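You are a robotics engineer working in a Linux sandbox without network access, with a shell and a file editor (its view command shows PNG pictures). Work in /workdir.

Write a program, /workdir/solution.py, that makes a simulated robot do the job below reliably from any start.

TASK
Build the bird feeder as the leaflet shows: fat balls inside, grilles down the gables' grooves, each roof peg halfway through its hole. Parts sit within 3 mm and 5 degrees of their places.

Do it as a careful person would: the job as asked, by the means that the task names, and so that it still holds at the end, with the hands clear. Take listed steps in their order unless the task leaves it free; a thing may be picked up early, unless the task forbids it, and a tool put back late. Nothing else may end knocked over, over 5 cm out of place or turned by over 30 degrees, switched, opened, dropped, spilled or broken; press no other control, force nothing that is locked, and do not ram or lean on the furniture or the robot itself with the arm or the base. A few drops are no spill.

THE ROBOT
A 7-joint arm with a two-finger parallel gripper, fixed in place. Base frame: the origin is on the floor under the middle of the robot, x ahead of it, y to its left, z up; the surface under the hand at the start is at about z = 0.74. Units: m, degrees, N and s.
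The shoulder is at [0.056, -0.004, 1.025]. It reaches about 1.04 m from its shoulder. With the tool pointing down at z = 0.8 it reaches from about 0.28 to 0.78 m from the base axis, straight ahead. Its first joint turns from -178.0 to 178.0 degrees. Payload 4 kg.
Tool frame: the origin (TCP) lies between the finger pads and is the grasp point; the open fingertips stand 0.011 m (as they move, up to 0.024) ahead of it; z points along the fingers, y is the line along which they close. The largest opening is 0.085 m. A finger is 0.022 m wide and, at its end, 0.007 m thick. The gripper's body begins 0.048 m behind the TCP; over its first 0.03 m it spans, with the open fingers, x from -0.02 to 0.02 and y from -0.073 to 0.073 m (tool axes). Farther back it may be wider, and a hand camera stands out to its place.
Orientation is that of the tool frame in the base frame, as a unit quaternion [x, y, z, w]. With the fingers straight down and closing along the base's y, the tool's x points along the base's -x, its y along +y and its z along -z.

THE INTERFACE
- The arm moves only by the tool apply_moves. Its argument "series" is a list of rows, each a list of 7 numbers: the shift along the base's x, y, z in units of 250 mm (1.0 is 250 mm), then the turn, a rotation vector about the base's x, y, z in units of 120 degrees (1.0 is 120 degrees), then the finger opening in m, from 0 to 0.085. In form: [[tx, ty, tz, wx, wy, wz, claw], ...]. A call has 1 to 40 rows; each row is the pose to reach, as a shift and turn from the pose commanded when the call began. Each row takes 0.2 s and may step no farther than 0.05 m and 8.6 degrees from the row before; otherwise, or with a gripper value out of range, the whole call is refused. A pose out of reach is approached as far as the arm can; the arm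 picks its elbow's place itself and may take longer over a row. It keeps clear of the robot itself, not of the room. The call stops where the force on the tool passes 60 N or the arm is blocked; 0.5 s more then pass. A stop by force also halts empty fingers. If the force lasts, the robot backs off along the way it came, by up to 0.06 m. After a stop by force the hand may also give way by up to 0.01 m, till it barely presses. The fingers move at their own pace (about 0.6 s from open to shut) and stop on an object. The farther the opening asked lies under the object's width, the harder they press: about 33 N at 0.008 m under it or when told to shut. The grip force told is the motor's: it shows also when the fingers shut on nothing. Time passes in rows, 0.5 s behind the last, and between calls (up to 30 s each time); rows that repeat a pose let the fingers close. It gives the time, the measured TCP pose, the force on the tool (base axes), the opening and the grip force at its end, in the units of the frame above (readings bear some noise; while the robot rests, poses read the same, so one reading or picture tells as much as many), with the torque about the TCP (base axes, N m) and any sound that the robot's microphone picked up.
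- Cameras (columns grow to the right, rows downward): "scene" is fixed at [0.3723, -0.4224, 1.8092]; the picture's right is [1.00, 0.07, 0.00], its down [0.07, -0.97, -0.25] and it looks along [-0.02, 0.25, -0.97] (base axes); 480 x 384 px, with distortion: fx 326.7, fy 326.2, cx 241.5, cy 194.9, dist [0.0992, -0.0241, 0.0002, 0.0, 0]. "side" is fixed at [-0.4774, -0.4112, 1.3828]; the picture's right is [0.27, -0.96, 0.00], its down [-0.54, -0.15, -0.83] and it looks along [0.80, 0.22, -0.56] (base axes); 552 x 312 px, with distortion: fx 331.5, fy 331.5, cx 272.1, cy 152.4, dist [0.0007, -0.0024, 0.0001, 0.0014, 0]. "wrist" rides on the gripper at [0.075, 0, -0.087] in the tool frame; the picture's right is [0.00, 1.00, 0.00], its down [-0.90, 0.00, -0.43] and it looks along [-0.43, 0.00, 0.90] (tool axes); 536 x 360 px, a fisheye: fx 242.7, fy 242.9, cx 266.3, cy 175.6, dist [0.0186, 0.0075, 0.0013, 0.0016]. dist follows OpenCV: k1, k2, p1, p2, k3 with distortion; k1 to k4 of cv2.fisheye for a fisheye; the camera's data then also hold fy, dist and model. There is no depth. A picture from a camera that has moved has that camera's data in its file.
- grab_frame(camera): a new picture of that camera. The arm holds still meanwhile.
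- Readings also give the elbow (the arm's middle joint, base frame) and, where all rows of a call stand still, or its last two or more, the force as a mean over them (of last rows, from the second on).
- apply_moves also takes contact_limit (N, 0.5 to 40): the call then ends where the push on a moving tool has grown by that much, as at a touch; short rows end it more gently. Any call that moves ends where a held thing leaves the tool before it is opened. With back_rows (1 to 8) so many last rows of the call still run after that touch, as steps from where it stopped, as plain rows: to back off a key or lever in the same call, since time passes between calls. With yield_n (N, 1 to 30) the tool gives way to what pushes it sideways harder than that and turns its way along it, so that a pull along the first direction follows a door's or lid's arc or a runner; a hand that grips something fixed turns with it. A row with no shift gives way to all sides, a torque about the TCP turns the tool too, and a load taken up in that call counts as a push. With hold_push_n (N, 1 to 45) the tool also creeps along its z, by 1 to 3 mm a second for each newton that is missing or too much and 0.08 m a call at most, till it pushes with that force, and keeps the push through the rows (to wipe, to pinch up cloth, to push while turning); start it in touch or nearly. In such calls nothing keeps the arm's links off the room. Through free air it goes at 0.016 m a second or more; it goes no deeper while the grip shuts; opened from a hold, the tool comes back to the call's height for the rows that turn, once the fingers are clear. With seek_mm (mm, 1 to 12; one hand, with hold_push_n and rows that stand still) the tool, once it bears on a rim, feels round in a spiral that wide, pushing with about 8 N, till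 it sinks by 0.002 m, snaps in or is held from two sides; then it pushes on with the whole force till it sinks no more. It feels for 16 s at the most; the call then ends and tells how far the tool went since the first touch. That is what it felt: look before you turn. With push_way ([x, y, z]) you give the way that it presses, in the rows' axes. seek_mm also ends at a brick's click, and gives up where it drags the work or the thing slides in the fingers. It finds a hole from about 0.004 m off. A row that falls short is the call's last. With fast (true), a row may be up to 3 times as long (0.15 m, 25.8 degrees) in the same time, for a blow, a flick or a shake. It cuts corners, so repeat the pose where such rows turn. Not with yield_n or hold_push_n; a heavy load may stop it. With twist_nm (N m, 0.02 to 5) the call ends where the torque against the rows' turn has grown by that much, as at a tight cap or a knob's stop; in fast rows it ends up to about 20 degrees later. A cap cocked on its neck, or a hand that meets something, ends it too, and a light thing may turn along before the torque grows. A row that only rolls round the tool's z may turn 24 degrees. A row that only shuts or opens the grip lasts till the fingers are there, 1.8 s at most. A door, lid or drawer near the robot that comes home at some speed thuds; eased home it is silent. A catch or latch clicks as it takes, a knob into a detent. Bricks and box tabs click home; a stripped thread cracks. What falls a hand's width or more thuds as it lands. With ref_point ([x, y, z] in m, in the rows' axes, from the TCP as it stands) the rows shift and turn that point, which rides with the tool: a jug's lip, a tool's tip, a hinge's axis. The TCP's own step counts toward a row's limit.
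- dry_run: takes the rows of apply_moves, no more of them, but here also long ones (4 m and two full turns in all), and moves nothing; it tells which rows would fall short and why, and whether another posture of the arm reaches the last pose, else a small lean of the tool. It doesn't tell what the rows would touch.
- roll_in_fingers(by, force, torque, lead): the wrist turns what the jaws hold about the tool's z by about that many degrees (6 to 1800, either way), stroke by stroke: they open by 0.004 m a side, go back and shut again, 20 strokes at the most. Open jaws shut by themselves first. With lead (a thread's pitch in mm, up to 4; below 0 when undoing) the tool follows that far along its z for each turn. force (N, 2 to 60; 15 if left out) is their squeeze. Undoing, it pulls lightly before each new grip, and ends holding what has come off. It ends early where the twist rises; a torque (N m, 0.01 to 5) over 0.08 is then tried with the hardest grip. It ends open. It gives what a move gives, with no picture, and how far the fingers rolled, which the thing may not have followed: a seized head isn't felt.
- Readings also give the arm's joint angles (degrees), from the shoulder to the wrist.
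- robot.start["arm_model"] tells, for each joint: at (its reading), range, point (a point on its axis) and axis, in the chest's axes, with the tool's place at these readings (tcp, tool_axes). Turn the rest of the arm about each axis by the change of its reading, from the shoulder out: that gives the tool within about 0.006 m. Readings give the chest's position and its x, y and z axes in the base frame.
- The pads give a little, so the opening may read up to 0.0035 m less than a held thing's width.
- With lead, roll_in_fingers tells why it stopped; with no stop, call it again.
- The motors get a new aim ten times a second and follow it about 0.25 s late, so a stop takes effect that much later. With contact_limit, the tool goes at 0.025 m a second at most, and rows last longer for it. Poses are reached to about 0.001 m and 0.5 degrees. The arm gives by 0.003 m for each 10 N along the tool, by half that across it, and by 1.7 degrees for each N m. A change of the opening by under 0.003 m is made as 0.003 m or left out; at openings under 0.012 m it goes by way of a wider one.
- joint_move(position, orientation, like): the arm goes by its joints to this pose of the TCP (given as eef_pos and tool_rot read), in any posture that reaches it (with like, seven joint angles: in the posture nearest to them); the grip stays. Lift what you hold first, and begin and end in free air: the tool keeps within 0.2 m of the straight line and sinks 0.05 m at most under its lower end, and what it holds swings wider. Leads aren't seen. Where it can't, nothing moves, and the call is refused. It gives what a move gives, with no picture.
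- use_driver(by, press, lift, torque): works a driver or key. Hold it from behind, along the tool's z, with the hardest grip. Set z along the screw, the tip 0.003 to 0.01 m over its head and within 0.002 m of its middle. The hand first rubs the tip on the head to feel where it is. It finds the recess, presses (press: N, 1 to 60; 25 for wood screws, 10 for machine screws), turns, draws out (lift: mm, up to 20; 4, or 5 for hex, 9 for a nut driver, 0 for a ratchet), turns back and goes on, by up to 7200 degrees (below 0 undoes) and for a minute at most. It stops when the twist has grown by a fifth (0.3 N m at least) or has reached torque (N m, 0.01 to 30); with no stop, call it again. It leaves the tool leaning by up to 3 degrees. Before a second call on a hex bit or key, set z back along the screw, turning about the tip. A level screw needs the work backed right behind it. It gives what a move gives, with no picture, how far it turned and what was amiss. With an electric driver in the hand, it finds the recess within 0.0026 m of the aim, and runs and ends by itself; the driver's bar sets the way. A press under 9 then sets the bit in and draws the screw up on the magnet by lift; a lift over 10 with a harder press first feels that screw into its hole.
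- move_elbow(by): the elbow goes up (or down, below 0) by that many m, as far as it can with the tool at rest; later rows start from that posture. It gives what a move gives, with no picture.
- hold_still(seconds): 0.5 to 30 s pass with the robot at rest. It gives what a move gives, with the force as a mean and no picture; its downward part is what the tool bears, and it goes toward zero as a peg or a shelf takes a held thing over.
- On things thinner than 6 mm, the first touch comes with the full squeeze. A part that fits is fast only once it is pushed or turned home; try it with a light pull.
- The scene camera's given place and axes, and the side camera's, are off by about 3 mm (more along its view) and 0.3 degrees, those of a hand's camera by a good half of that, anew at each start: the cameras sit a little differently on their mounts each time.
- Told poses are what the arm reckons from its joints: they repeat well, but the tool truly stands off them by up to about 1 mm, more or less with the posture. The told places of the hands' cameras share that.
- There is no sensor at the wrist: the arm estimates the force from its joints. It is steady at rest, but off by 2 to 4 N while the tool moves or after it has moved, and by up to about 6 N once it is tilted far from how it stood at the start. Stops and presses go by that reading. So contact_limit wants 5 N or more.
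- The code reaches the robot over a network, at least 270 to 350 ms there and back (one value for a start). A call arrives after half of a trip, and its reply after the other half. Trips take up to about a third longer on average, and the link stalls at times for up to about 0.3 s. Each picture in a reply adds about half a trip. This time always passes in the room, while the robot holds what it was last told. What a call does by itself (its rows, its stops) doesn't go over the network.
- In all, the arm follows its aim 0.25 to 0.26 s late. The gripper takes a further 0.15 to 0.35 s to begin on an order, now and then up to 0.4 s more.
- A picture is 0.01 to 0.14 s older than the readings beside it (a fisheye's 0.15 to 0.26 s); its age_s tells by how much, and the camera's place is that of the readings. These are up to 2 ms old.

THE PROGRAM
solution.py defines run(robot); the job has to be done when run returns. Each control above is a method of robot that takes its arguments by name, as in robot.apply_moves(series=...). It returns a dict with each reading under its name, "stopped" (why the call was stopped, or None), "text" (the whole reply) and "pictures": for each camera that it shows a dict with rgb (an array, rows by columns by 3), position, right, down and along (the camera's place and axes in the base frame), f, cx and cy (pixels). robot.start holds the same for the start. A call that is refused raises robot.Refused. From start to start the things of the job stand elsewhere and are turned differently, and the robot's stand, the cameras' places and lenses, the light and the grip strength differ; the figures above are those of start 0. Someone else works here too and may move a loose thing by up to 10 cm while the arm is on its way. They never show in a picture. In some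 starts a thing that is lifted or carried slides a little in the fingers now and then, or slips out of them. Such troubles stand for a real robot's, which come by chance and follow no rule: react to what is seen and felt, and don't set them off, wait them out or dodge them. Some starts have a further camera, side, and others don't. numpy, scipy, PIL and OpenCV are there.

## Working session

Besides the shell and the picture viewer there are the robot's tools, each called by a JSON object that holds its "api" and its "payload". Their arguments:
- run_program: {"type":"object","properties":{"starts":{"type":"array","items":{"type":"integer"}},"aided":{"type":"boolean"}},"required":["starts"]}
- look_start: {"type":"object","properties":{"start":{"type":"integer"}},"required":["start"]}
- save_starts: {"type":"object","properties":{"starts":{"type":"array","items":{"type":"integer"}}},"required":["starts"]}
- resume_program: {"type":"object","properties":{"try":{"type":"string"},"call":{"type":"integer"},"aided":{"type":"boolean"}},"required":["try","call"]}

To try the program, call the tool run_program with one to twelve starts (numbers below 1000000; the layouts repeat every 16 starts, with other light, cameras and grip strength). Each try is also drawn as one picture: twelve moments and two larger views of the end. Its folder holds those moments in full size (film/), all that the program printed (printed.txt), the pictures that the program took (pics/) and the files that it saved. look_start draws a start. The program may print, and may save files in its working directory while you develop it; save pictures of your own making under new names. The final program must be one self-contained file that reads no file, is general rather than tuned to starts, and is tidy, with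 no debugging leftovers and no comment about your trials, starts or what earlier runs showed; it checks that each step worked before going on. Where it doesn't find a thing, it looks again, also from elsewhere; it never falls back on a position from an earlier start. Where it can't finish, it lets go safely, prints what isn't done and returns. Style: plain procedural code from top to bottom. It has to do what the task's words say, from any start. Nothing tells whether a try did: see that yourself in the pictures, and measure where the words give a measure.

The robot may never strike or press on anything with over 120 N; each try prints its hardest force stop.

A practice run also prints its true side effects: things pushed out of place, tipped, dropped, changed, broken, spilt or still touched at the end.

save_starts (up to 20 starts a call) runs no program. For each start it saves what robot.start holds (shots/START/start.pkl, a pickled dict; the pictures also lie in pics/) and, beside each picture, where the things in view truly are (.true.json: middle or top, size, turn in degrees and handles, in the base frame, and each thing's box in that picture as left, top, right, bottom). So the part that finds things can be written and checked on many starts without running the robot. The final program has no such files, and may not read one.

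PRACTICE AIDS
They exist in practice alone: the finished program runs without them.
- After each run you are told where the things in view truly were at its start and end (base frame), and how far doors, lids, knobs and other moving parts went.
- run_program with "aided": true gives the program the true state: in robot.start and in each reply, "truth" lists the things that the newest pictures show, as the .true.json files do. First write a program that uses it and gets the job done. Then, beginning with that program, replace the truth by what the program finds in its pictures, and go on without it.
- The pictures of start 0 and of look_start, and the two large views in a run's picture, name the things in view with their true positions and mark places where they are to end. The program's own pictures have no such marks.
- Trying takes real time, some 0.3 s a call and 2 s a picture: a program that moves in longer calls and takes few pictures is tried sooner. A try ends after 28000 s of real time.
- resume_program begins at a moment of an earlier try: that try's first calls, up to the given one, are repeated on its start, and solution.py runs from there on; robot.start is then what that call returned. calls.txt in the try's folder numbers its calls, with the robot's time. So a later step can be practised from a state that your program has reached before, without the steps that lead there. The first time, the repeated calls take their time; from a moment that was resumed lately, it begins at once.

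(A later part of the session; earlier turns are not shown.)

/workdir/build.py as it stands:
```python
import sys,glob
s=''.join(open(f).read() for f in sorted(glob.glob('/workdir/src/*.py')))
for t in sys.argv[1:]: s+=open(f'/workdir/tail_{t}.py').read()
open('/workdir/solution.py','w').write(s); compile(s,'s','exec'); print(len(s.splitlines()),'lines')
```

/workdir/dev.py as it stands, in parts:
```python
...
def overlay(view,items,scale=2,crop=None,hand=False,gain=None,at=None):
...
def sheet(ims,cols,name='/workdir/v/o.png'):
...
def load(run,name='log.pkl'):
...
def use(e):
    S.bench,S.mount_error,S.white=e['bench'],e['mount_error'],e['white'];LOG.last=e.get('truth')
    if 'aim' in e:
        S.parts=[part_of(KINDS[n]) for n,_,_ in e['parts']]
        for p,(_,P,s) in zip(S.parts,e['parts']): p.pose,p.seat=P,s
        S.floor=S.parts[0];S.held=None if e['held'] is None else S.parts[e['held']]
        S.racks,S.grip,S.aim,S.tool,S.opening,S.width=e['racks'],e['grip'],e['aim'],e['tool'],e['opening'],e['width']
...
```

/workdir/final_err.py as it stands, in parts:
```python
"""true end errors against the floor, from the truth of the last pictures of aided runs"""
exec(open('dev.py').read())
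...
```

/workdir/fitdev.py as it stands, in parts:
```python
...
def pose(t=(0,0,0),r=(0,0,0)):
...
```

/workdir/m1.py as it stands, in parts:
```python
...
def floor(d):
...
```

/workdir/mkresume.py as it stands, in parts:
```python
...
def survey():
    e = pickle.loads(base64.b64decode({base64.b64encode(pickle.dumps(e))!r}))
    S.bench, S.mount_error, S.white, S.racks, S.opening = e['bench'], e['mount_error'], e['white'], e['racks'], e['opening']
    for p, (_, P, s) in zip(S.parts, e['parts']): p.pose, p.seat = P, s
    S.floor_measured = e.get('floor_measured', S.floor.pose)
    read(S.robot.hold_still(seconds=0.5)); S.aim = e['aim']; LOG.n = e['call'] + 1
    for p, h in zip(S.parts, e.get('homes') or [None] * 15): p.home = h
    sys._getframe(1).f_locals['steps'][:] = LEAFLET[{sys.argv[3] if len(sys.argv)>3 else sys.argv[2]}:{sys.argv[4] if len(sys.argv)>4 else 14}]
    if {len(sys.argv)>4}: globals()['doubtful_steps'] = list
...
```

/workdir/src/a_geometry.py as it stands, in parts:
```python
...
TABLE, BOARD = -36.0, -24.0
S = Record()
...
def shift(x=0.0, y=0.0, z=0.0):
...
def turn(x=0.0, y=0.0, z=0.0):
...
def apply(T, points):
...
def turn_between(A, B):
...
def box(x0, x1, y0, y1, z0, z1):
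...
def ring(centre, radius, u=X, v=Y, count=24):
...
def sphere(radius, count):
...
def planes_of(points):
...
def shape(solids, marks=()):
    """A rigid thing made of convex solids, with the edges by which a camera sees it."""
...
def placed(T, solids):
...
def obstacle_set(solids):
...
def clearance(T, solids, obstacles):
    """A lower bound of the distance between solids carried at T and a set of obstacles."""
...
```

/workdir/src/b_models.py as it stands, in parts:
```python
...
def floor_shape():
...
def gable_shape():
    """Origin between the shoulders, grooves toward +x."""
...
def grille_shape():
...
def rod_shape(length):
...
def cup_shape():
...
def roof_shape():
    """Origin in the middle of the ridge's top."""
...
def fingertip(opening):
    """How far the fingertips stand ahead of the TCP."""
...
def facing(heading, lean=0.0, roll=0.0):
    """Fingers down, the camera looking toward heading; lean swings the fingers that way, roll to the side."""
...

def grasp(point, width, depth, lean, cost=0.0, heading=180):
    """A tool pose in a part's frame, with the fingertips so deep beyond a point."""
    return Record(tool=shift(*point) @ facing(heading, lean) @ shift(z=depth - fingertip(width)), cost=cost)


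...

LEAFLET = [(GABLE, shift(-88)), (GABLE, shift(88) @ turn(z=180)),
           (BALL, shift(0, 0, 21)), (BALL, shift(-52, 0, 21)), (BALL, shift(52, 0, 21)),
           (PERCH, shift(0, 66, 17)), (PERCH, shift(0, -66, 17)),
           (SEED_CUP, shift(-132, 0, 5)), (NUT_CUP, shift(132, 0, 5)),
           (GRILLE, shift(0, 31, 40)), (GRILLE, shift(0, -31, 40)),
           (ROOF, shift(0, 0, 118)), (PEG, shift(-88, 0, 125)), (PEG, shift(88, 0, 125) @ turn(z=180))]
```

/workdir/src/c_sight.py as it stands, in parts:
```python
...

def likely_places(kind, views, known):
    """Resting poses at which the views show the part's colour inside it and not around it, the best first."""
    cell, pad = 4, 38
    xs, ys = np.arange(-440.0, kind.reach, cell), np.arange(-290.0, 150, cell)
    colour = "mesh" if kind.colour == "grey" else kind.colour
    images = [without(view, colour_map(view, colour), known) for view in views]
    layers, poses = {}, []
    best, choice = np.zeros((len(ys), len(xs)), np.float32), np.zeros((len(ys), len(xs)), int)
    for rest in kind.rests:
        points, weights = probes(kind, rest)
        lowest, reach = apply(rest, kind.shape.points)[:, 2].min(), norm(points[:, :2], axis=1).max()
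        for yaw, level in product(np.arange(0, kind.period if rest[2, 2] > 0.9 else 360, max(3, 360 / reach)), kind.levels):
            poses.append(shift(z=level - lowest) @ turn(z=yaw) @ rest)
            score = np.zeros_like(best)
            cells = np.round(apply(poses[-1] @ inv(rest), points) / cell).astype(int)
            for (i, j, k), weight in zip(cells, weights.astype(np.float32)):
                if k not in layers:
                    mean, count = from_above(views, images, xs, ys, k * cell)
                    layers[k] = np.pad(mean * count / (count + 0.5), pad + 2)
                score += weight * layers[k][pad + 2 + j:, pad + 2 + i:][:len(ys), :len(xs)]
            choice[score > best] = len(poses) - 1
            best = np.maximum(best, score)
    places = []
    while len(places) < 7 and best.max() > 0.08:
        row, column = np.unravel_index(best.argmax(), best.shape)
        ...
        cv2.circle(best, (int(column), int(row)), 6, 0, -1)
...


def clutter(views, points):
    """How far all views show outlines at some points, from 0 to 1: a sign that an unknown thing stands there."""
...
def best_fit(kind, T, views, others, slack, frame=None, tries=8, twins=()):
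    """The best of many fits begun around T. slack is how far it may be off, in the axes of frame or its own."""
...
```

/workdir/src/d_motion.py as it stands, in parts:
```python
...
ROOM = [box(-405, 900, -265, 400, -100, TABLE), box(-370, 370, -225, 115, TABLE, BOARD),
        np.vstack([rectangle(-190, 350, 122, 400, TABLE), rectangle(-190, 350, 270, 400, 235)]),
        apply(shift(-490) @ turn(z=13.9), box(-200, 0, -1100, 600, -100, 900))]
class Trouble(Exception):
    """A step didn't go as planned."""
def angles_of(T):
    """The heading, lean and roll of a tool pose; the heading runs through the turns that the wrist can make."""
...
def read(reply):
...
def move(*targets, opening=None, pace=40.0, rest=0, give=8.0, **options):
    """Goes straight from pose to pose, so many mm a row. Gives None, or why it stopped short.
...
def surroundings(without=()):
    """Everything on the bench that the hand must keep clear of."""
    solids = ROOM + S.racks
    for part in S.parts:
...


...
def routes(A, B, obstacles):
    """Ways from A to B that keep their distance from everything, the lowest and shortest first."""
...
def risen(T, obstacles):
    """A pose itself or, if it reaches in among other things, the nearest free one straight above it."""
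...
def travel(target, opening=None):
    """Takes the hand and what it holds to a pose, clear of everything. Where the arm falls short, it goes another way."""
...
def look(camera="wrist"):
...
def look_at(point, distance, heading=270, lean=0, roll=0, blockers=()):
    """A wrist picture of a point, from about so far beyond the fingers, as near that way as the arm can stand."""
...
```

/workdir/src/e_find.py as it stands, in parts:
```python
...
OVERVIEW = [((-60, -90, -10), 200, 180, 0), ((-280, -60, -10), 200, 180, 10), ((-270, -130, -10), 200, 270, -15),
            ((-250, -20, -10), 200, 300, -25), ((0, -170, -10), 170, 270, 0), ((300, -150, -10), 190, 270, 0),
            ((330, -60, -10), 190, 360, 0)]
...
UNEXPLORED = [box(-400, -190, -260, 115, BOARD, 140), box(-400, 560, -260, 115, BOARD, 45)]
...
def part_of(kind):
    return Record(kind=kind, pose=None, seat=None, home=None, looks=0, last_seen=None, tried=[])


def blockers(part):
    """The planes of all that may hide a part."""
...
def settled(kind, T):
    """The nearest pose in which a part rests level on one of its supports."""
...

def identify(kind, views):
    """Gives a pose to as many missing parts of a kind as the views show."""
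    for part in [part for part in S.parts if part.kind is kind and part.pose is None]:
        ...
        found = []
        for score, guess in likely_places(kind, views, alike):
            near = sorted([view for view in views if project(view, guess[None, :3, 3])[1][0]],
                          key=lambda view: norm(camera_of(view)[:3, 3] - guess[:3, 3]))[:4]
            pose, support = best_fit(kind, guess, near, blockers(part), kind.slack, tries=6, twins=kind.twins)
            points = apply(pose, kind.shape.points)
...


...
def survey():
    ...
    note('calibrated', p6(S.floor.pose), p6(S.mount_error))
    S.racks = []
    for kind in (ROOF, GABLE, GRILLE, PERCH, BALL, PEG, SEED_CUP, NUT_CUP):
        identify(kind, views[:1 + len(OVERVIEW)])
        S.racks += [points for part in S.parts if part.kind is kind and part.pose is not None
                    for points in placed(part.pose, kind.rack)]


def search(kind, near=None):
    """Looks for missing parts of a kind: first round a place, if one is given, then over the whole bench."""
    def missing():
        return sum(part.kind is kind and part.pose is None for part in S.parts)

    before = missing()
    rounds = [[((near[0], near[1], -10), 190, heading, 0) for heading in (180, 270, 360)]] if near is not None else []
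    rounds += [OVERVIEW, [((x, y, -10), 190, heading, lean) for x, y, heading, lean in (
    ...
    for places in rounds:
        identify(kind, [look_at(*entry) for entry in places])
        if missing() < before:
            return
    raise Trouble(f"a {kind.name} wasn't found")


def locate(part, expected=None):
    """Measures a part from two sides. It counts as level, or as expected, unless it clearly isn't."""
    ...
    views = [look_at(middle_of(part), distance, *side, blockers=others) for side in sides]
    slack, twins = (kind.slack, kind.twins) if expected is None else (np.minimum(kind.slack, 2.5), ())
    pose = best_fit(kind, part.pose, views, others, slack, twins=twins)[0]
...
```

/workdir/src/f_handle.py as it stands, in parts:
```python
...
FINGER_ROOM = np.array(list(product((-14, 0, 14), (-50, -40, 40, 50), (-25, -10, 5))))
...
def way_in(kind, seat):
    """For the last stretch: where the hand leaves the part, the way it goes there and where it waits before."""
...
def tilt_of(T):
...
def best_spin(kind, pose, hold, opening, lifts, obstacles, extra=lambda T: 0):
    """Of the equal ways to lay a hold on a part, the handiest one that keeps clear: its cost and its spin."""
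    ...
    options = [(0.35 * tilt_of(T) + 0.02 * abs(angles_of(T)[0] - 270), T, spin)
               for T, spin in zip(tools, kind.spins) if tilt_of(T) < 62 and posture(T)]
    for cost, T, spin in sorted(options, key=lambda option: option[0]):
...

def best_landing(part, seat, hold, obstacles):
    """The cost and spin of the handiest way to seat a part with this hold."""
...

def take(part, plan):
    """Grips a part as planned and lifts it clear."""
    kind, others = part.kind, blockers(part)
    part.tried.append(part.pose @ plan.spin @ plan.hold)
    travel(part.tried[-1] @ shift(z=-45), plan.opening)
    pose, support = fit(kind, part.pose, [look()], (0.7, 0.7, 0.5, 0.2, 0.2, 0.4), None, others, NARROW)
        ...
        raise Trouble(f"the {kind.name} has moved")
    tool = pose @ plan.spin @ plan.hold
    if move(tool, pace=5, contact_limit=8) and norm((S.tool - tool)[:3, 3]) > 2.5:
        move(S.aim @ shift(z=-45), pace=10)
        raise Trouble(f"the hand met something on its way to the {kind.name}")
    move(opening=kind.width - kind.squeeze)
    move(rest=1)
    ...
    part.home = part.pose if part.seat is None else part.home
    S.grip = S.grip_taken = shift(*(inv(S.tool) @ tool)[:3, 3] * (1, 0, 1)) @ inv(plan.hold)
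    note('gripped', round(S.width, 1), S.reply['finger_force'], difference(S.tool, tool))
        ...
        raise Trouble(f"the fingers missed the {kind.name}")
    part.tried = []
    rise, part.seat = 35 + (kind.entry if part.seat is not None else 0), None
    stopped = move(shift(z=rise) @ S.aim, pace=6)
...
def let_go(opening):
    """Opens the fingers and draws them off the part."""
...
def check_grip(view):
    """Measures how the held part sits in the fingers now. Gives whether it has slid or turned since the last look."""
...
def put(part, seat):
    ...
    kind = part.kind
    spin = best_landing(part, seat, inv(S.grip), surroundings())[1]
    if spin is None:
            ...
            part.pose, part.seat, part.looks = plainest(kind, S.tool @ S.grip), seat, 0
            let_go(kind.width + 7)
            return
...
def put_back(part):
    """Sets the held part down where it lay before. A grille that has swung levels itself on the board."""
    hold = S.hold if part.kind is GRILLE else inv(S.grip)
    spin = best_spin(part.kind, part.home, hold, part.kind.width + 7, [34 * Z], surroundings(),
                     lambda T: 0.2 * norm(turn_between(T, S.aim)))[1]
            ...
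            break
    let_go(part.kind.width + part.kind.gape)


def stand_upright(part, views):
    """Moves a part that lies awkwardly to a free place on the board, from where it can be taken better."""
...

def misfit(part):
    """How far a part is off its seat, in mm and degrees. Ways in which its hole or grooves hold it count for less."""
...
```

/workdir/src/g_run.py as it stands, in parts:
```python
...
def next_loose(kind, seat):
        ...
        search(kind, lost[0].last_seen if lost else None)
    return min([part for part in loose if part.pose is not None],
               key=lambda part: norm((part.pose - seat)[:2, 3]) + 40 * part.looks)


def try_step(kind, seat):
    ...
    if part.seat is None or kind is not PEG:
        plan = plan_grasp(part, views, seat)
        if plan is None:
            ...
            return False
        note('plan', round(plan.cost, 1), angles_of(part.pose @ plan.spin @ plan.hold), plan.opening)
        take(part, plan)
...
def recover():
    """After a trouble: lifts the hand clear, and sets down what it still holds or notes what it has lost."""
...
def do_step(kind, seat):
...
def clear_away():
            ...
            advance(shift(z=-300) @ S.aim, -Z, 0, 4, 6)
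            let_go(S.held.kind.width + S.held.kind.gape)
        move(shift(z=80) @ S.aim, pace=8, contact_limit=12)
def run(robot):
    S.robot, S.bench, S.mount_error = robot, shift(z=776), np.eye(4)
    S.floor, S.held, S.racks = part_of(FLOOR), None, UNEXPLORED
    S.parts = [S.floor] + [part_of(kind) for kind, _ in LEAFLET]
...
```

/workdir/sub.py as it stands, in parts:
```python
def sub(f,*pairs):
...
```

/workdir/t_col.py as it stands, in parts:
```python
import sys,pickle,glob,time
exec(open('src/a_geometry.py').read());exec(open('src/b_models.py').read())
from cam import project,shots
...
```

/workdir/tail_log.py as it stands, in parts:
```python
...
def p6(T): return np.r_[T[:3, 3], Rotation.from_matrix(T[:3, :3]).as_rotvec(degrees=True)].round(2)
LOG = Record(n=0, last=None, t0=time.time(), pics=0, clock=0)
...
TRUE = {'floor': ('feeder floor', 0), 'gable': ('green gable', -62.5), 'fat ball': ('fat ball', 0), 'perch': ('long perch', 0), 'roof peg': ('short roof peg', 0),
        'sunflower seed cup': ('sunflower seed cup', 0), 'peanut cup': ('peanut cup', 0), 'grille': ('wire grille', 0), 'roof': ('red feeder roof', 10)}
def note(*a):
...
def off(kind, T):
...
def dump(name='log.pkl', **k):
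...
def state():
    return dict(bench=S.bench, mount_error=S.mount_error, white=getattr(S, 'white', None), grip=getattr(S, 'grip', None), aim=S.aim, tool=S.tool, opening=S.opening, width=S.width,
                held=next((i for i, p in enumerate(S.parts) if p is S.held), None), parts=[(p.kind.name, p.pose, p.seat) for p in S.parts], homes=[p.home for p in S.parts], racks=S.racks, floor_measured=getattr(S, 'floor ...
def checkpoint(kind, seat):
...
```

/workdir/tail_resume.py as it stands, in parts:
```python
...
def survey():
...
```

View /workdir/v/o.png

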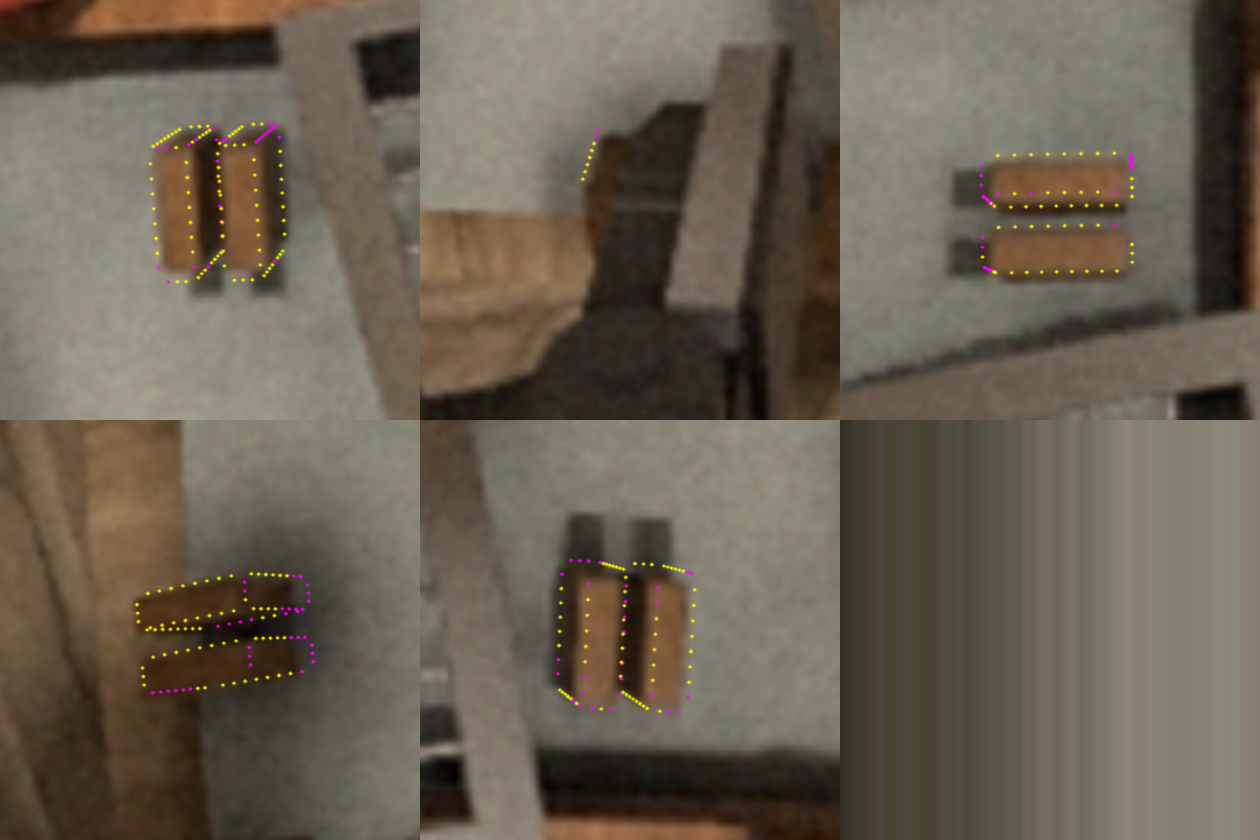

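```bash
cd /workdir && cp -r src src_023 && python - <<'E'
from sub import sub
s=open('src/b_models.py').read()
a=s.index('def grasp(point');b=s.index('LEAFLET = ')
new='''def grasp(point, width, depth, lean, cost=0.0, heading=180, side=np.eye(4)):
    """A tool pose in a part's frame, with the fingertips so deep beyond a point."""
    tool = shift(*point) @ side @ facing(heading, lean) @ shift(z=depth - fingertip(width))
    return Record(tool=tool, width=width, cost=cost)


def corner_depth(depth, lean):
    """How deep the fingertips may go at a lean so that their lower corners go no deeper than a depth."""
    return (depth - 11 * abs(np.sin(np.radians(lean)))) / np.cos(np.radians(lean))


def tipped(tilts, sides=(0,), yaws=(0,)):
    return [turn(z=yaw) @ turn(y=tilt) @ turn(z=side) for yaw, tilt, side in product(yaws, tilts, sides)]


def kind_of(name, form, colour, **more):
    """What is known of a kind of part.

    Finding: rests, period and levels are how it may lie, and falls how it may lie after a fall; slack is how far a
    first guess may be off; twins are poses that look nearly the same.
    Handling: spins are turns that leave it the same; entry is how far before its seat it first meets its neighbours;
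    rack is what holds it on the board. To be taken anew it is moved by one of its grasps or regrasps, and set down
    in_rack or on a free spot in one of its stands."""
    kind = Record(name=name, shape=form, colour=colour, hulls=form.solids, rests=[np.eye(4)], falls=[], period=180,
                  levels=(TABLE, BOARD, 0), twins=[], filling=None, round_about="", spins=[np.eye(4), turn(z=180)],
                  reach=420, rack=[], squeeze=9, gape=16, tip=np.zeros(3), lead_in=None, short=0,
                  regrasps=[], in_rack=[np.eye(4)], stands=[np.eye(4)],
                  sides=((180, 15), (300, 5)), play=(1, 0.7, 1, 0.25, 1.2, 0.3), sliding=(4, 0.5, 4, 0.4, 6, 0.4))
    vars(kind).update(more)
    kind.hull_planes = [planes_of(points) for points in kind.hulls]
    return kind


def rod_kind(name, length, rail, depths, **more):
    hull = np.vstack([ring((x, 0, 0), 5.2, Y, Z, 8) for x in (-length / 2, length / 2)])
    rolls = product((0, 180), (0, -4, 4, -8, 8, -12, 12, -17, 17, -24, 24, -34, 34))
    return kind_of(name, rod_shape(length), "pale", hulls=[hull], round_about="x", levels=(TABLE, BOARD, -14, 0),
                   falls=tipped((6, 12, 20, 30, 45)), slack=(4, 2, 2, 0, 1, 3),
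                   spins=[turn(x=x) @ turn(z=z) for z, x in rolls],
                   rack=[box(x - 3, x + 3, -15, 15, -15, -2) for x in (-rail, rail)],
                   grasps=[grasp((0, 0, 0), 10, depth, lean, 8 * k) for k, depth in enumerate(depths)
                           for lean in (0, -12, 12, -22, 22)],
                   regrasps=[grasp((x * length, 0, 0), 10, depths[-1], 0, 60 * abs(x)) for x in (-0.4, -0.2, 0.2, 0.4)],
                   **more)


def cup_kind(name, colour, filling):
    hull = np.vstack([ring((0, 0, z), 20.4, count=12) for z in (-15, 15)])
    return kind_of(name, cup_shape(), colour, hulls=[hull], filling=filling, round_about="z", period=1,
                   rests=tipped((0, 35, 90)), slack=(4, 4, 3, 15, 15, 0),
                   twins=[turn(x=180)] + [turn(*a * way) for a in (45, 95) for way in ring((0, 0, 0), 1, count=6)],
                   spins=[turn(z=z) for z in range(0, 360, 12)], entry=5, short=5, play=(0.1, 0.3, 0.1, 0.1, 0.1, 0.1),
                   grasps=[grasp((0, 0, z), 40, 10, lean, z) for z in (5, 9) for lean in (0, -25, -38, -52, -60, 25, 40, 56)],
                   regrasps=[grasp((0, 0, 0), 40, 8, lean, 10) for lean in (-135, -112, -90, 90, 112, 135)],
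                   stands=[np.eye(4)] + tipped((90,), yaws=(270, 225, 315)))


FLOOR = kind_of("floor", floor_shape(), "orange", levels=(BOARD,), slack=(6, 6, 1, 0.1, 0.1, 2))
GABLE = kind_of("gable", gable_shape(), "green", levels=(BOARD,), slack=(6, 8, 2, 1, 1, 6), spins=[np.eye(4)],
                falls=tipped((25, 50, 70, 90, 110), range(0, 180, 30)), stands=tipped((90,), (0, 180), (0, 180, 270)),
                rack=[box(-30, 30, -36, 36, -18, 0)], entry=17, tip=-17 * Z, sides=((180, 15), (360, 0)),
                grasps=[grasp((0, 0, 128), 24, 13, lean, 0, heading) for heading in (0, 180)
                        for lean in (0, -15, 15, 24, 32, 40)]
                + [grasp((0, 0, 121), 24, corner_depth(6.5, 90 - abs(lean)), lean, 20, heading) for heading in (0, 180)
                   for lean in (-90, -75, -58, -46, -34, 34, 46, 58, 75, 90)]
                + [grasp((0, 28 * side, 82), 16, 12, -side * way * lean, 25, 90 * way)
                   for side, way, lean in product((-1, 1), (-1, 1), (20, 34, 46, 58))])
BALL = kind_of("fat ball", shape([sphere(24.7, 150)]), "pale", hulls=[sphere(25.6, 40)], round_about="xyz",
               period=1, levels=(TABLE, BOARD, -19, 0), slack=(3, 3, 3, 0, 0, 0), reach=560, squeeze=5, entry=38,
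               play=(0.2, 0.5, 0.2, 0, 0, 0), sliding=(4, 0.5, 4, 0, 0, 0),
               spins=[turn(z=z) @ turn(x=x, y=y)
                      for z, x, y in product(range(0, 360, 15), (0, -12, 12, -24, 24), (0, -12, 12, -24, 24, -36, 36))],
               grasps=[grasp((0, 0, 0), 49, 10, 0)])
PERCH = rod_kind("perch", 200, 70, (7, 3.5), entry=12,
                 lead_in=Record(corner=(100, 0, -5), tilt=3, margin=2.0, push=0.9, depth=7, wiggle=0))
PEG = rod_kind("roof peg", 56, 18, (4.5, 3.2), entry=15, short=21, tip=28 * X, sides=((200, 15), (290, 5)),
               play=(0.7, 0.5, 0.15, 0.1, 0.2, 0.3), sliding=(3, 0.5, 0.15, 0.1, 0.2, 0.3))
SEED_CUP = cup_kind("sunflower seed cup", "red", "dark")
NUT_CUP = cup_kind("peanut cup", "yellow", "nutty")
GRILLE = kind_of("grille", grille_shape(), "grey", levels=(BOARD,), slack=(14, 4, 1, 1, 1, 2), entry=110, tip=-40 * Z,
                 falls=tipped((15, 30, 45, 60, 75, 90), (60, 75, 90, 105, 120)),
                 twins=[shift(13.82 * k) for k in (-4, -3, -2, -1, 1, 2, 3, 4)]
                 + [shift(z=13) @ turn(y=y) for y in (-10, 10)],
                 spins=[np.eye(4), turn(x=180), turn(y=180), turn(z=180)],
                 rack=[box(x - 13, x + 13, -11, 11, -40, -14) for x in (-80, 80)],
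                 in_rack=[np.eye(4), shift(0, 16.8, -13.7) @ turn(x=64)], stands=[],
                 sides=((180, 15), (270, 25)), play=(0, 0.7, 0, 0.25, 0, 0.3), sliding=None,
                 lead_in=Record(corner=(-84, 0, -40), tilt=8, margin=7.5, push=1.5, depth=20, wiggle=1.6),
                 grasps=[grasp((28, 0, 36), 4, 22, lean) for lean in (0, 10)],
                 regrasps=[grasp((x, 0, 36), 4, 10, lean, 10) for x in (-25, 0, 25) for lean in (0, -25, 25)]
                 + [grasp((x, 0, 0), 80, corner_depth(2.5, lean), lean, 20 + abs(x) + abs(lean), side=turn(x=90))
                    for x in (-20, 0, 20) for lean in (0, -18, 18, -32, 32)])
ROOF = kind_of("roof", roof_shape(), "red", levels=(BOARD,), slack=(8, 8, 2, 2, 2, 5), entry=33,
               falls=tipped((12, 25, 45), range(0, 180, 45)),
               grasps=[grasp((0, 0, 9), 17, 7 - abs(lean) / 5, lean) for lean in (0, -12, 12)])

'''
open('src/b_models.py','w').write(s[:a]+new+s[b:])

sub('c_sight.py',
'''def likely_places(kind, views, known):
    """Resting poses at which the views show the part's colour inside it and not around it, the best first."""
    cell, pad = 4, 38
    xs, ys = np.arange(-440.0, kind.reach, cell), np.arange(-290.0, 150, cell)
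''','''def likely_places(kind, views, known, fallen):
    """Resting poses at which the views show the part's colour inside it and not around it, the best first."""
    cell, pad = 4, 44
    xs, ys = np.arange(-440.0, kind.reach, cell), np.arange(-290.0, 270 if fallen else 150, cell)
    levels = sorted({TABLE, BOARD, 0, *kind.levels}) if fallen else kind.levels
''',
'''    for rest in kind.rests:
''','''    for rest in kind.rests + kind.falls * fallen:
''',
'''        for yaw, level in product(np.arange(0, kind.period if rest[2, 2] > 0.9 else 360, max(3, 360 / reach)), kind.levels):
''','''        yaws = np.arange(0, kind.period, max(3, 360 / reach)) if rest[2, 2] == 1 else np.arange(0, 360, max(6, 360 / reach))
        for yaw, level in product(yaws, levels):
''')

sub('e_find.py',
'''def identify(kind, views):
''','''def slack_of(kind, T):
    """How far a first guess of a pose may be off."""
    return kind.slack if abs(T[2, 2]) > 0.998 or "z" in kind.round_about else (6, 6, 6, 7, 7, 7)


def identify(kind, views, fallen=False):
''',
'likely_places(kind, views, alike):','likely_places(kind, views, alike, fallen):',
'''best_fit(kind, guess, near, blockers(part), kind.slack, tries=6, twins=kind.twins)''','''best_fit(kind, guess, near, blockers(part), slack_of(kind, guess), tries=6, twins=kind.twins)''',
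'''    S.racks = []
    for kind in (ROOF, GABLE, GRILLE, PERCH, BALL, PEG, SEED_CUP, NUT_CUP):
        identify(kind, views[:1 + len(OVERVIEW)])
        S.racks += [points for part in S.parts if part.kind is kind and part.pose is not None
                    for points in placed(part.pose, kind.rack)]
''','''    for kind in (ROOF, GABLE, GRILLE, PERCH, BALL, PEG, SEED_CUP, NUT_CUP):
        identify(kind, views[:1 + len(OVERVIEW)])
        if missing(kind):
            search(kind)
        for part in S.parts:
            if part.kind is kind and kind.rack and part.pose is not None:
                part.slot = settled(kind, part.pose)
                S.racks += placed(part.slot, kind.rack)
    S.unexplored = []
''',
'''    def missing():
        return sum(part.kind is kind and part.pose is None for part in S.parts)

    before = missing()
''','''    before = missing(kind)
''',
'''        identify(kind, [look_at(*entry) for entry in places])
        if missing() < before:
            return
    raise Trouble(f"a {kind.name} wasn't found")
''','''        identify(kind, [look_at(*entry) for entry in places], fallen=True)
        if missing(kind) < before:
            return
''',
'''def search(kind, near=None):''','''def missing(kind):
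    return sum(part.kind is kind and part.pose is None for part in S.parts)


def search(kind, near=None):''',
'''seat=None, home=None,''','''seat=None, home=None, slot=None,''',
'''(kind.slack, kind.twins) if expected''','''(slack_of(kind, part.pose), kind.twins) if expected''')
sub('d_motion.py','solids = ROOM + S.racks','solids = ROOM + S.racks + S.unexplored')

s=open('src/f_handle.py').read()
a=s.index('def best_landing');b=s.index('def take(')
s=s[:a]+'''def best_landing(kind, seat, hold, width, obstacles):
    """The cost and spin of the handiest way to seat a part with this hold."""
    end, way, wait = way_in(kind, seat)
    lifts = [(wait - end)[:3, 3], -(kind.entry + 5) * way, -0.5 * kind.entry * way]
    return best_spin(kind, end, hold, width + 7, lifts, obstacles)


def ways_to_take(part, pose, holds, obstacles, views=()):
    """Those of some grasps by which the hand can take a part from a pose. One that has failed costs more."""
    def risk(T):
        failed = sum(np.exp(-(norm(turn_between(T, tried)) / 25) ** 2) for tried in part.tried)
        return 30 * failed + (60 * clutter(views, apply(T, FINGER_ROOM)) if part.kind is BALL and views else 0)

    plans = []
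    for hold, gape in product(holds, (part.kind.gape, part.kind.gape / 2)):
        opening = min(85, hold.width + gape)
        cost, spin = best_spin(part.kind, pose, hold.tool, opening, [35 * Z], obstacles, risk)
        if spin is not None:
            plans.append(Record(cost=hold.cost + cost + 1.5 * (part.kind.gape - gape), hold=hold, spin=spin, opening=opening))
    return plans


def cheapest(plans, landing):
    """The plan that costs least together with its landing, or None if none can land."""
    totals = [plan.cost + landing(plan.hold)[0] for plan in plans]
    return plans[np.argmin(totals)] if min(totals, default=np.inf) < np.inf else None


def plan_grasp(part, pose, seat, views=()):
    """The handiest grasp that both takes a part from a pose and sets it on a seat, or None."""
    obstacles = surroundings([part])
    return cheapest(ways_to_take(part, pose, part.kind.grasps, obstacles, views),
                    lambda hold: best_landing(part.kind, seat, hold.tool, hold.width, obstacles))


def holding():
    return abs(S.width - S.hold.width) < 5 and S.width > 1.2 and S.reply["finger_force"] > 3


'''+s[b:]
a=s.index('def stand_upright');b=s.index('def misfit')
s=s[:a]+'''def free_stands(part, obstacles):
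    """Free poses in which a part can be set down: in a rack of its kind, on the board or on the feeder's floor."""
    kind = part.kind
    others = obstacle_set([points for other in S.parts if other is not part and other.pose is not None
                           for points in placed(other.pose, other.kind.hulls)])
    slots = [other.slot for other in S.parts if other.kind is kind and other.slot is not None]
    poses = [slot @ turn(z=yaw) @ pose for pose, slot, yaw in product(kind.in_rack, slots, (0, 180))]
    yield from (T for T in poses if clearance(T, kind.hulls, others) > 3)
    for stand in kind.stands:
        points = apply(stand, kind.shape.points)
        centred = shift(*-(points.min(axis=0) + points.max(axis=0))[:2] / 2, -points[:, 2].min()) @ stand
        poses = (shift(*spot) @ centred for spot in SPOTS)
        yield from islice((T for T in poses if clearance(shift(z=12) @ T, kind.hulls, obstacles) > 11), 5)


def set_aside(part, seat, views):
    """Moves a part that lies awkwardly to a place from where it can be taken to its seat."""
    kind, obstacles = part.kind, surroundings([part])
    plans = ways_to_take(part, part.pose, kind.grasps + kind.regrasps, obstacles, views)
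    for stand in free_stands(part, obstacles) if plans else ():
        def landing(hold):
            return best_spin(kind, stand, hold.tool, min(85, hold.width + kind.gape), [40 * Z], obstacles)

        plan = cheapest(plans, landing)
        if plan is not None and plan_grasp(part, stand, seat) is not None:
            stand = stand @ landing(plan.hold)[1]
            note('stand', p6(stand), plan.hold.width, round(plan.cost, 1), angles_of(part.pose @ plan.spin @ plan.hold.tool), angles_of(stand @ plan.hold.tool))
            take(part, plan)
            travel(shift(z=40) @ stand @ inv(S.grip))
            check_grip(look())
            part.home = stand
            return put_back(part)
    raise Trouble(f"there is no way to grip the {kind.name}")


'''+s[b:]
open('src/f_handle.py','w').write(s)
sub('f_handle.py',
'''PECKS = ''','''SPOTS = sorted(product(range(-300, 130, 30), (-195, -160, -125), (BOARD,)), key=lambda spot: abs(spot[0] + 90))
SPOTS += [(x, 0, 0) for x in (0, 45, -45)]
PECKS = ''',
'''part.pose @ plan.spin @ plan.hold)
    travel''','''part.pose @ plan.spin @ plan.hold.tool)
    travel''',
'tool = pose @ plan.spin @ plan.hold\n','tool = pose @ plan.spin @ plan.hold.tool\n',
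'move(opening=kind.width - kind.squeeze)','move(opening=plan.hold.width - kind.squeeze)',
'@ inv(plan.hold)','@ inv(plan.hold.tool)',
'''    part.tried = []
''','''    part.tried, part.looks = [], 0
''',
'best_landing(part, seat, inv(S.grip), surroundings())','best_landing(kind, seat, inv(S.grip), S.hold.width, surroundings())',
'let_go(kind.width + 7)','let_go(S.hold.width + 7)',
'hold = S.hold if part.kind','hold = S.hold.tool if part.kind',
'hold, part.kind.width + 7, [34 * Z]','hold, min(85, S.hold.width + 7), [34 * Z]',
'let_go(part.kind.width + part.kind.gape)','let_go(S.hold.width + part.kind.gape)',
'tilt_of(T) < 62','tilt_of(T) < 66')
sub('g_run.py',
'''    return min([part for part in loose if part.pose is not None],
               key=lambda part: norm((part.pose - seat)[:2, 3]) + 40 * part.looks)
''','''    found = [part for part in loose if part.pose is not None]
    if not found:
        raise Trouble(f"a {kind.name} wasn't found")
    return min(found, key=lambda part: (part.looks, norm((part.pose - seat)[:2, 3])))
''',
'''plan_grasp(part, views, seat)''','''plan_grasp(part, part.pose, seat, views)''',
'stand_upright(part, views)','set_aside(part, seat, views)',
'''plan.spin @ plan.hold), plan.opening)''','''plan.spin @ plan.hold.tool), plan.opening)''',
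'part.kind.width + part.kind.gape','S.hold.width + part.kind.gape',
'S.held.kind.width + S.held.kind.gape','S.hold.width + S.held.kind.gape',
'S.floor, S.held, S.racks = part_of(FLOOR), None, UNEXPLORED','S.floor, S.held, S.racks, S.unexplored = part_of(FLOOR), None, [], UNEXPLORED')
E
grep -n "kind.width\|\.width" src/*.py | grep -v "S.width\|hold.width"; sed -i "s/homes=\[p.home for p in S.parts\]/homes=[p.home for p in S.parts], slots=[p.slot for p in S.parts], hold=getattr(S, 'hold', None)/" tail_log.py
python - <<'E'
s=open('/workdir/dev.py').read()
s=s.replace("        S.floor=S.parts[0];","        S.unexplored=[];S.hold=e.get('hold')\n        for p,h in zip(S.parts,e.get('slots') or []): p.slot=h\n        S.floor=S.parts[0];")
open('/workdir/dev.py','w').write(s)
s=open('/workdir/mkresume.py').read()
s=s.replace("    sys._getframe","    for p, h in zip(S.parts, e.get('slots') or [None] * 15): p.slot = h\n    S.unexplored = []\n    sys._getframe")
open('/workdir/mkresume.py','w').write(s)
E
cat > t_fall.py <<'E'
from dev import *
def trial(run,calls,kind,name):
    E=[e for e in load(run) if e['call'] in calls];C=load(run,'check.pkl')
    use(C[0]);slots=[p.pose for p in S.parts]
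    use(E[-1])
    for p,P in zip(S.parts,slots):
        if p.kind.rack: p.slot=settled(p.kind,P)
    part=next((p for p in S.parts if p.kind is kind and p.pose is None),None) or [p for p in S.parts if p.kind is kind and p.seat is None][name]
    part.pose=None;t=time.time()
    identify(kind,[e['view'] for e in E],True);print('time',round(time.time()-t,1))
    return part,E
if __name__=='__main__':
    ims=[]
    for run,calls,kind,k in (('022_start327',(380,382,384),GRILLE,0),('023_start412',(44,46,48),GABLE,0),('023_start407',(392,394),GRILLE,1)):
        part,E=trial(run,calls,kind,k)
        for e in E[:2]: ims.append(overlay(e['view'],[(kind,part.pose,blockers(part))] if part.pose is not None else [],1))
    sheet(ims,2)
E
python t_fall.py
```

```text
   candidate grille [-180.83  -42.57   23.67   -0.41  -21.62  -90.18] 0.43 0.31 0.0
   candidate grille [-157.56 -137.75    1.29    0.18    6.79   94.45] 0.41 0.39 0.0
   candidate grille [-262.7  -129.      8.69   20.08   18.29    6.1 ] 0.4 0.3 0.0
   candidate grille [-246.69 -116.17  -12.27   71.07   -8.57   20.21] 0.4 0.31 0.0
   candidate grille [-158.07 -138.56    1.62   -0.93    6.62   94.66] 0.39 0.33 0.0
   candidate grille [-174.76  -28.83   17.07   16.31    1.18  -86.58] 0.38 0.3 0.0
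   candidate grille [ 57.73 208.92  38.04  52.65  38.13  15.76] 0.37 0.54 0.0
found grille [ 57.73 208.92  38.04  52.65  38.13  15.76] vs truth [ 56.1 176.5  -2. ] yaw 33 tilt 0
time 14.9
   candidate gable [-331.63   64.17   32.88   59.3    23.64  137.18] 0.69 0.21 0.31
   candidate gable [-285.02   60.88   33.41   17.57 -103.35  -11.37] 0.66 0.25 0.09
   candidate gable [-298.09   88.27   33.58   86.54  -77.31  -22.38] 0.64 0.42 0.0
   candidate gable [-303.85   28.72   22.49   86.6   -97.98  -75.93] 0.64 0.36 0.0
   candidate gable [-367.27   60.04  -34.9     1.35   55.15    2.91] 0.63 0.23 0.38
   candidate gable [-178.96  106.83   22.56    6.87  134.47  114.31] 0.62 0.63 0.0
   candidate gable [-301.96   59.74   -8.39   -6.55   30.5     0.91] 0.61 0.19 0.06
found gable [-178.96  106.83   22.56    6.87  134.47  114.31] vs truth [ -4.2 -61.3  72.1] yaw -1 tilt 99
time 10.2
   candidate grille [ 346.94 -105.43   52.27   30.18   78.    135.73] 0.43 0.56 0.0
   candidate grille [-82.36  83.31  15.72  -2.85   9.95  -0.16] 0.38 0.68 0.25
   candidate grille [-60.83  82.9    3.15  -2.49  -0.27   0.02] 0.36 0.64 0.5
   candidate grille [268.24 -87.75  40.35  43.02  68.64 136.55] 0.36 0.65 0.0
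   candidate grille [-32.18  83.19   4.6   -2.6   -0.47   0.05] 0.35 0.67 0.5
   candidate grille [-77.1  113.6    3.59   5.94   0.13   0.17] 0.33 0.64 0.0
   candidate grille [-41.75  83.2    4.95  -2.65  -4.36   0.14] 0.33 0.71 0.5
found grille [268.24 -87.75  40.35  43.02  68.64 136.55] vs truth [539.5 -26.9  10.4] yaw 146 tilt 44
time 9.5
```

```bash
cd /workdir && cat > tail_dropdata.py <<'E'

def drop_on_way(part, seat, rng):
    kind = part.kind
    end = S.floor.pose @ seat
    spin = best_spin(kind, shift(z=kind.entry + 40) @ end, inv(S.grip), S.hold.width + 7, [], surroundings())[1]
    target = shift(z=kind.entry + 40) @ end @ (np.eye(4) if spin is None else spin) @ inv(S.grip)
    obstacles = surroundings()
    A = risen(S.aim, obstacles)
    path = [A] + next(routes(A, target, obstacles))
    k = rng.integers(1, max(2, int(0.8 * len(path))))
    move(*path[:k]); move(path[k], opening=S.hold.width + 12, rest=2)
    note('DROP', kind.name, k, len(path), p6(S.tool)[:3])
    S.held, part.pose = None, None
    near = S.tool[:3, 3].copy()
    move(shift(z=np.clip(190 - S.aim[2, 3], 0, 50)) @ S.aim, pace=8)
    first = LOG.pics
    for heading in (180, 270, 360):
        look_at((near[0], near[1], -10), 190, heading, 0)
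    known = [P for P in [p.pose for p in S.parts if p.kind is kind and p.pose is not None]]
    truths = [inv(S.bench) @ np.r_[np.array(t['centre']) * 1000, 1] for t in LOG.last if t['name'] == TRUE[kind.name][0]]
    truths = [c[:3] for c in truths if all(norm(c[:3] - apply(P, -TRUE[kind.name][1] * Z)) > 15 for P in known) and all(norm(c[:3] - d) > 15 for d in DROPPED)]
    centre = truths[0] if truths else None
    if centre is not None and centre[2] > -60:
        DROPPED.append(centre)
        size = np.ptp(kind.shape.points, axis=0).max()
        S.unexplored = S.unexplored + [centre + box(-1, 1, -1, 1, -1, 1) * (0.35 * size, 0.35 * size, max(10, centre[2] + 24))]
        for side in kind.sides: look_at(centre, 60 + 0.4 * size, *side)
    dump('drops.pkl', kind=kind.name, index=next(i for i, p in enumerate(S.parts) if p is part), first=first, last=LOG.pics, centre=centre, near=near)
DROPPED = []
def real_run(robot):
    S.robot, S.bench, S.mount_error = robot, shift(z=776), np.eye(4)
    S.floor, S.held, S.racks, S.unexplored = part_of(FLOOR), None, [], UNEXPLORED
    S.parts = [S.floor] + [part_of(kind) for kind, _ in LEAFLET]
    read(robot.start)
    S.aim, S.opening = S.tool, 85.0
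    rng = np.random.default_rng(int(robot.start['pictures']['wrist']['rgb'].sum()))
    survey(); checkpoint(*LEAFLET[0])
    mode = rng.integers(2)
    order = (0, 1, 9, 10, 5, 11) if mode else (9, 10, 11, 8, 5, 12)
    if not mode:
        do_step(*LEAFLET[0]); do_step(*LEAFLET[1])
    for step in order:
        kind, seat = LEAFLET[step]
        try:
            part = min([p for p in S.parts if p.kind is kind and p.pose is not None and p.seat is None], key=lambda p: norm((p.pose - seat)[:2, 3]))
            views = locate(part)
            plans = ways_to_take(part, part.pose, kind.grasps, surroundings([part]), views)
            take(part, min(plans, key=lambda p: p.cost))
            drop_on_way(part, seat, rng)
        except Exception as e:
            note('SKIP', kind.name, repr(e))
            try: recover()
            except Exception: pass
E
python build.py log dropdata
```

```text
1647 lines
```

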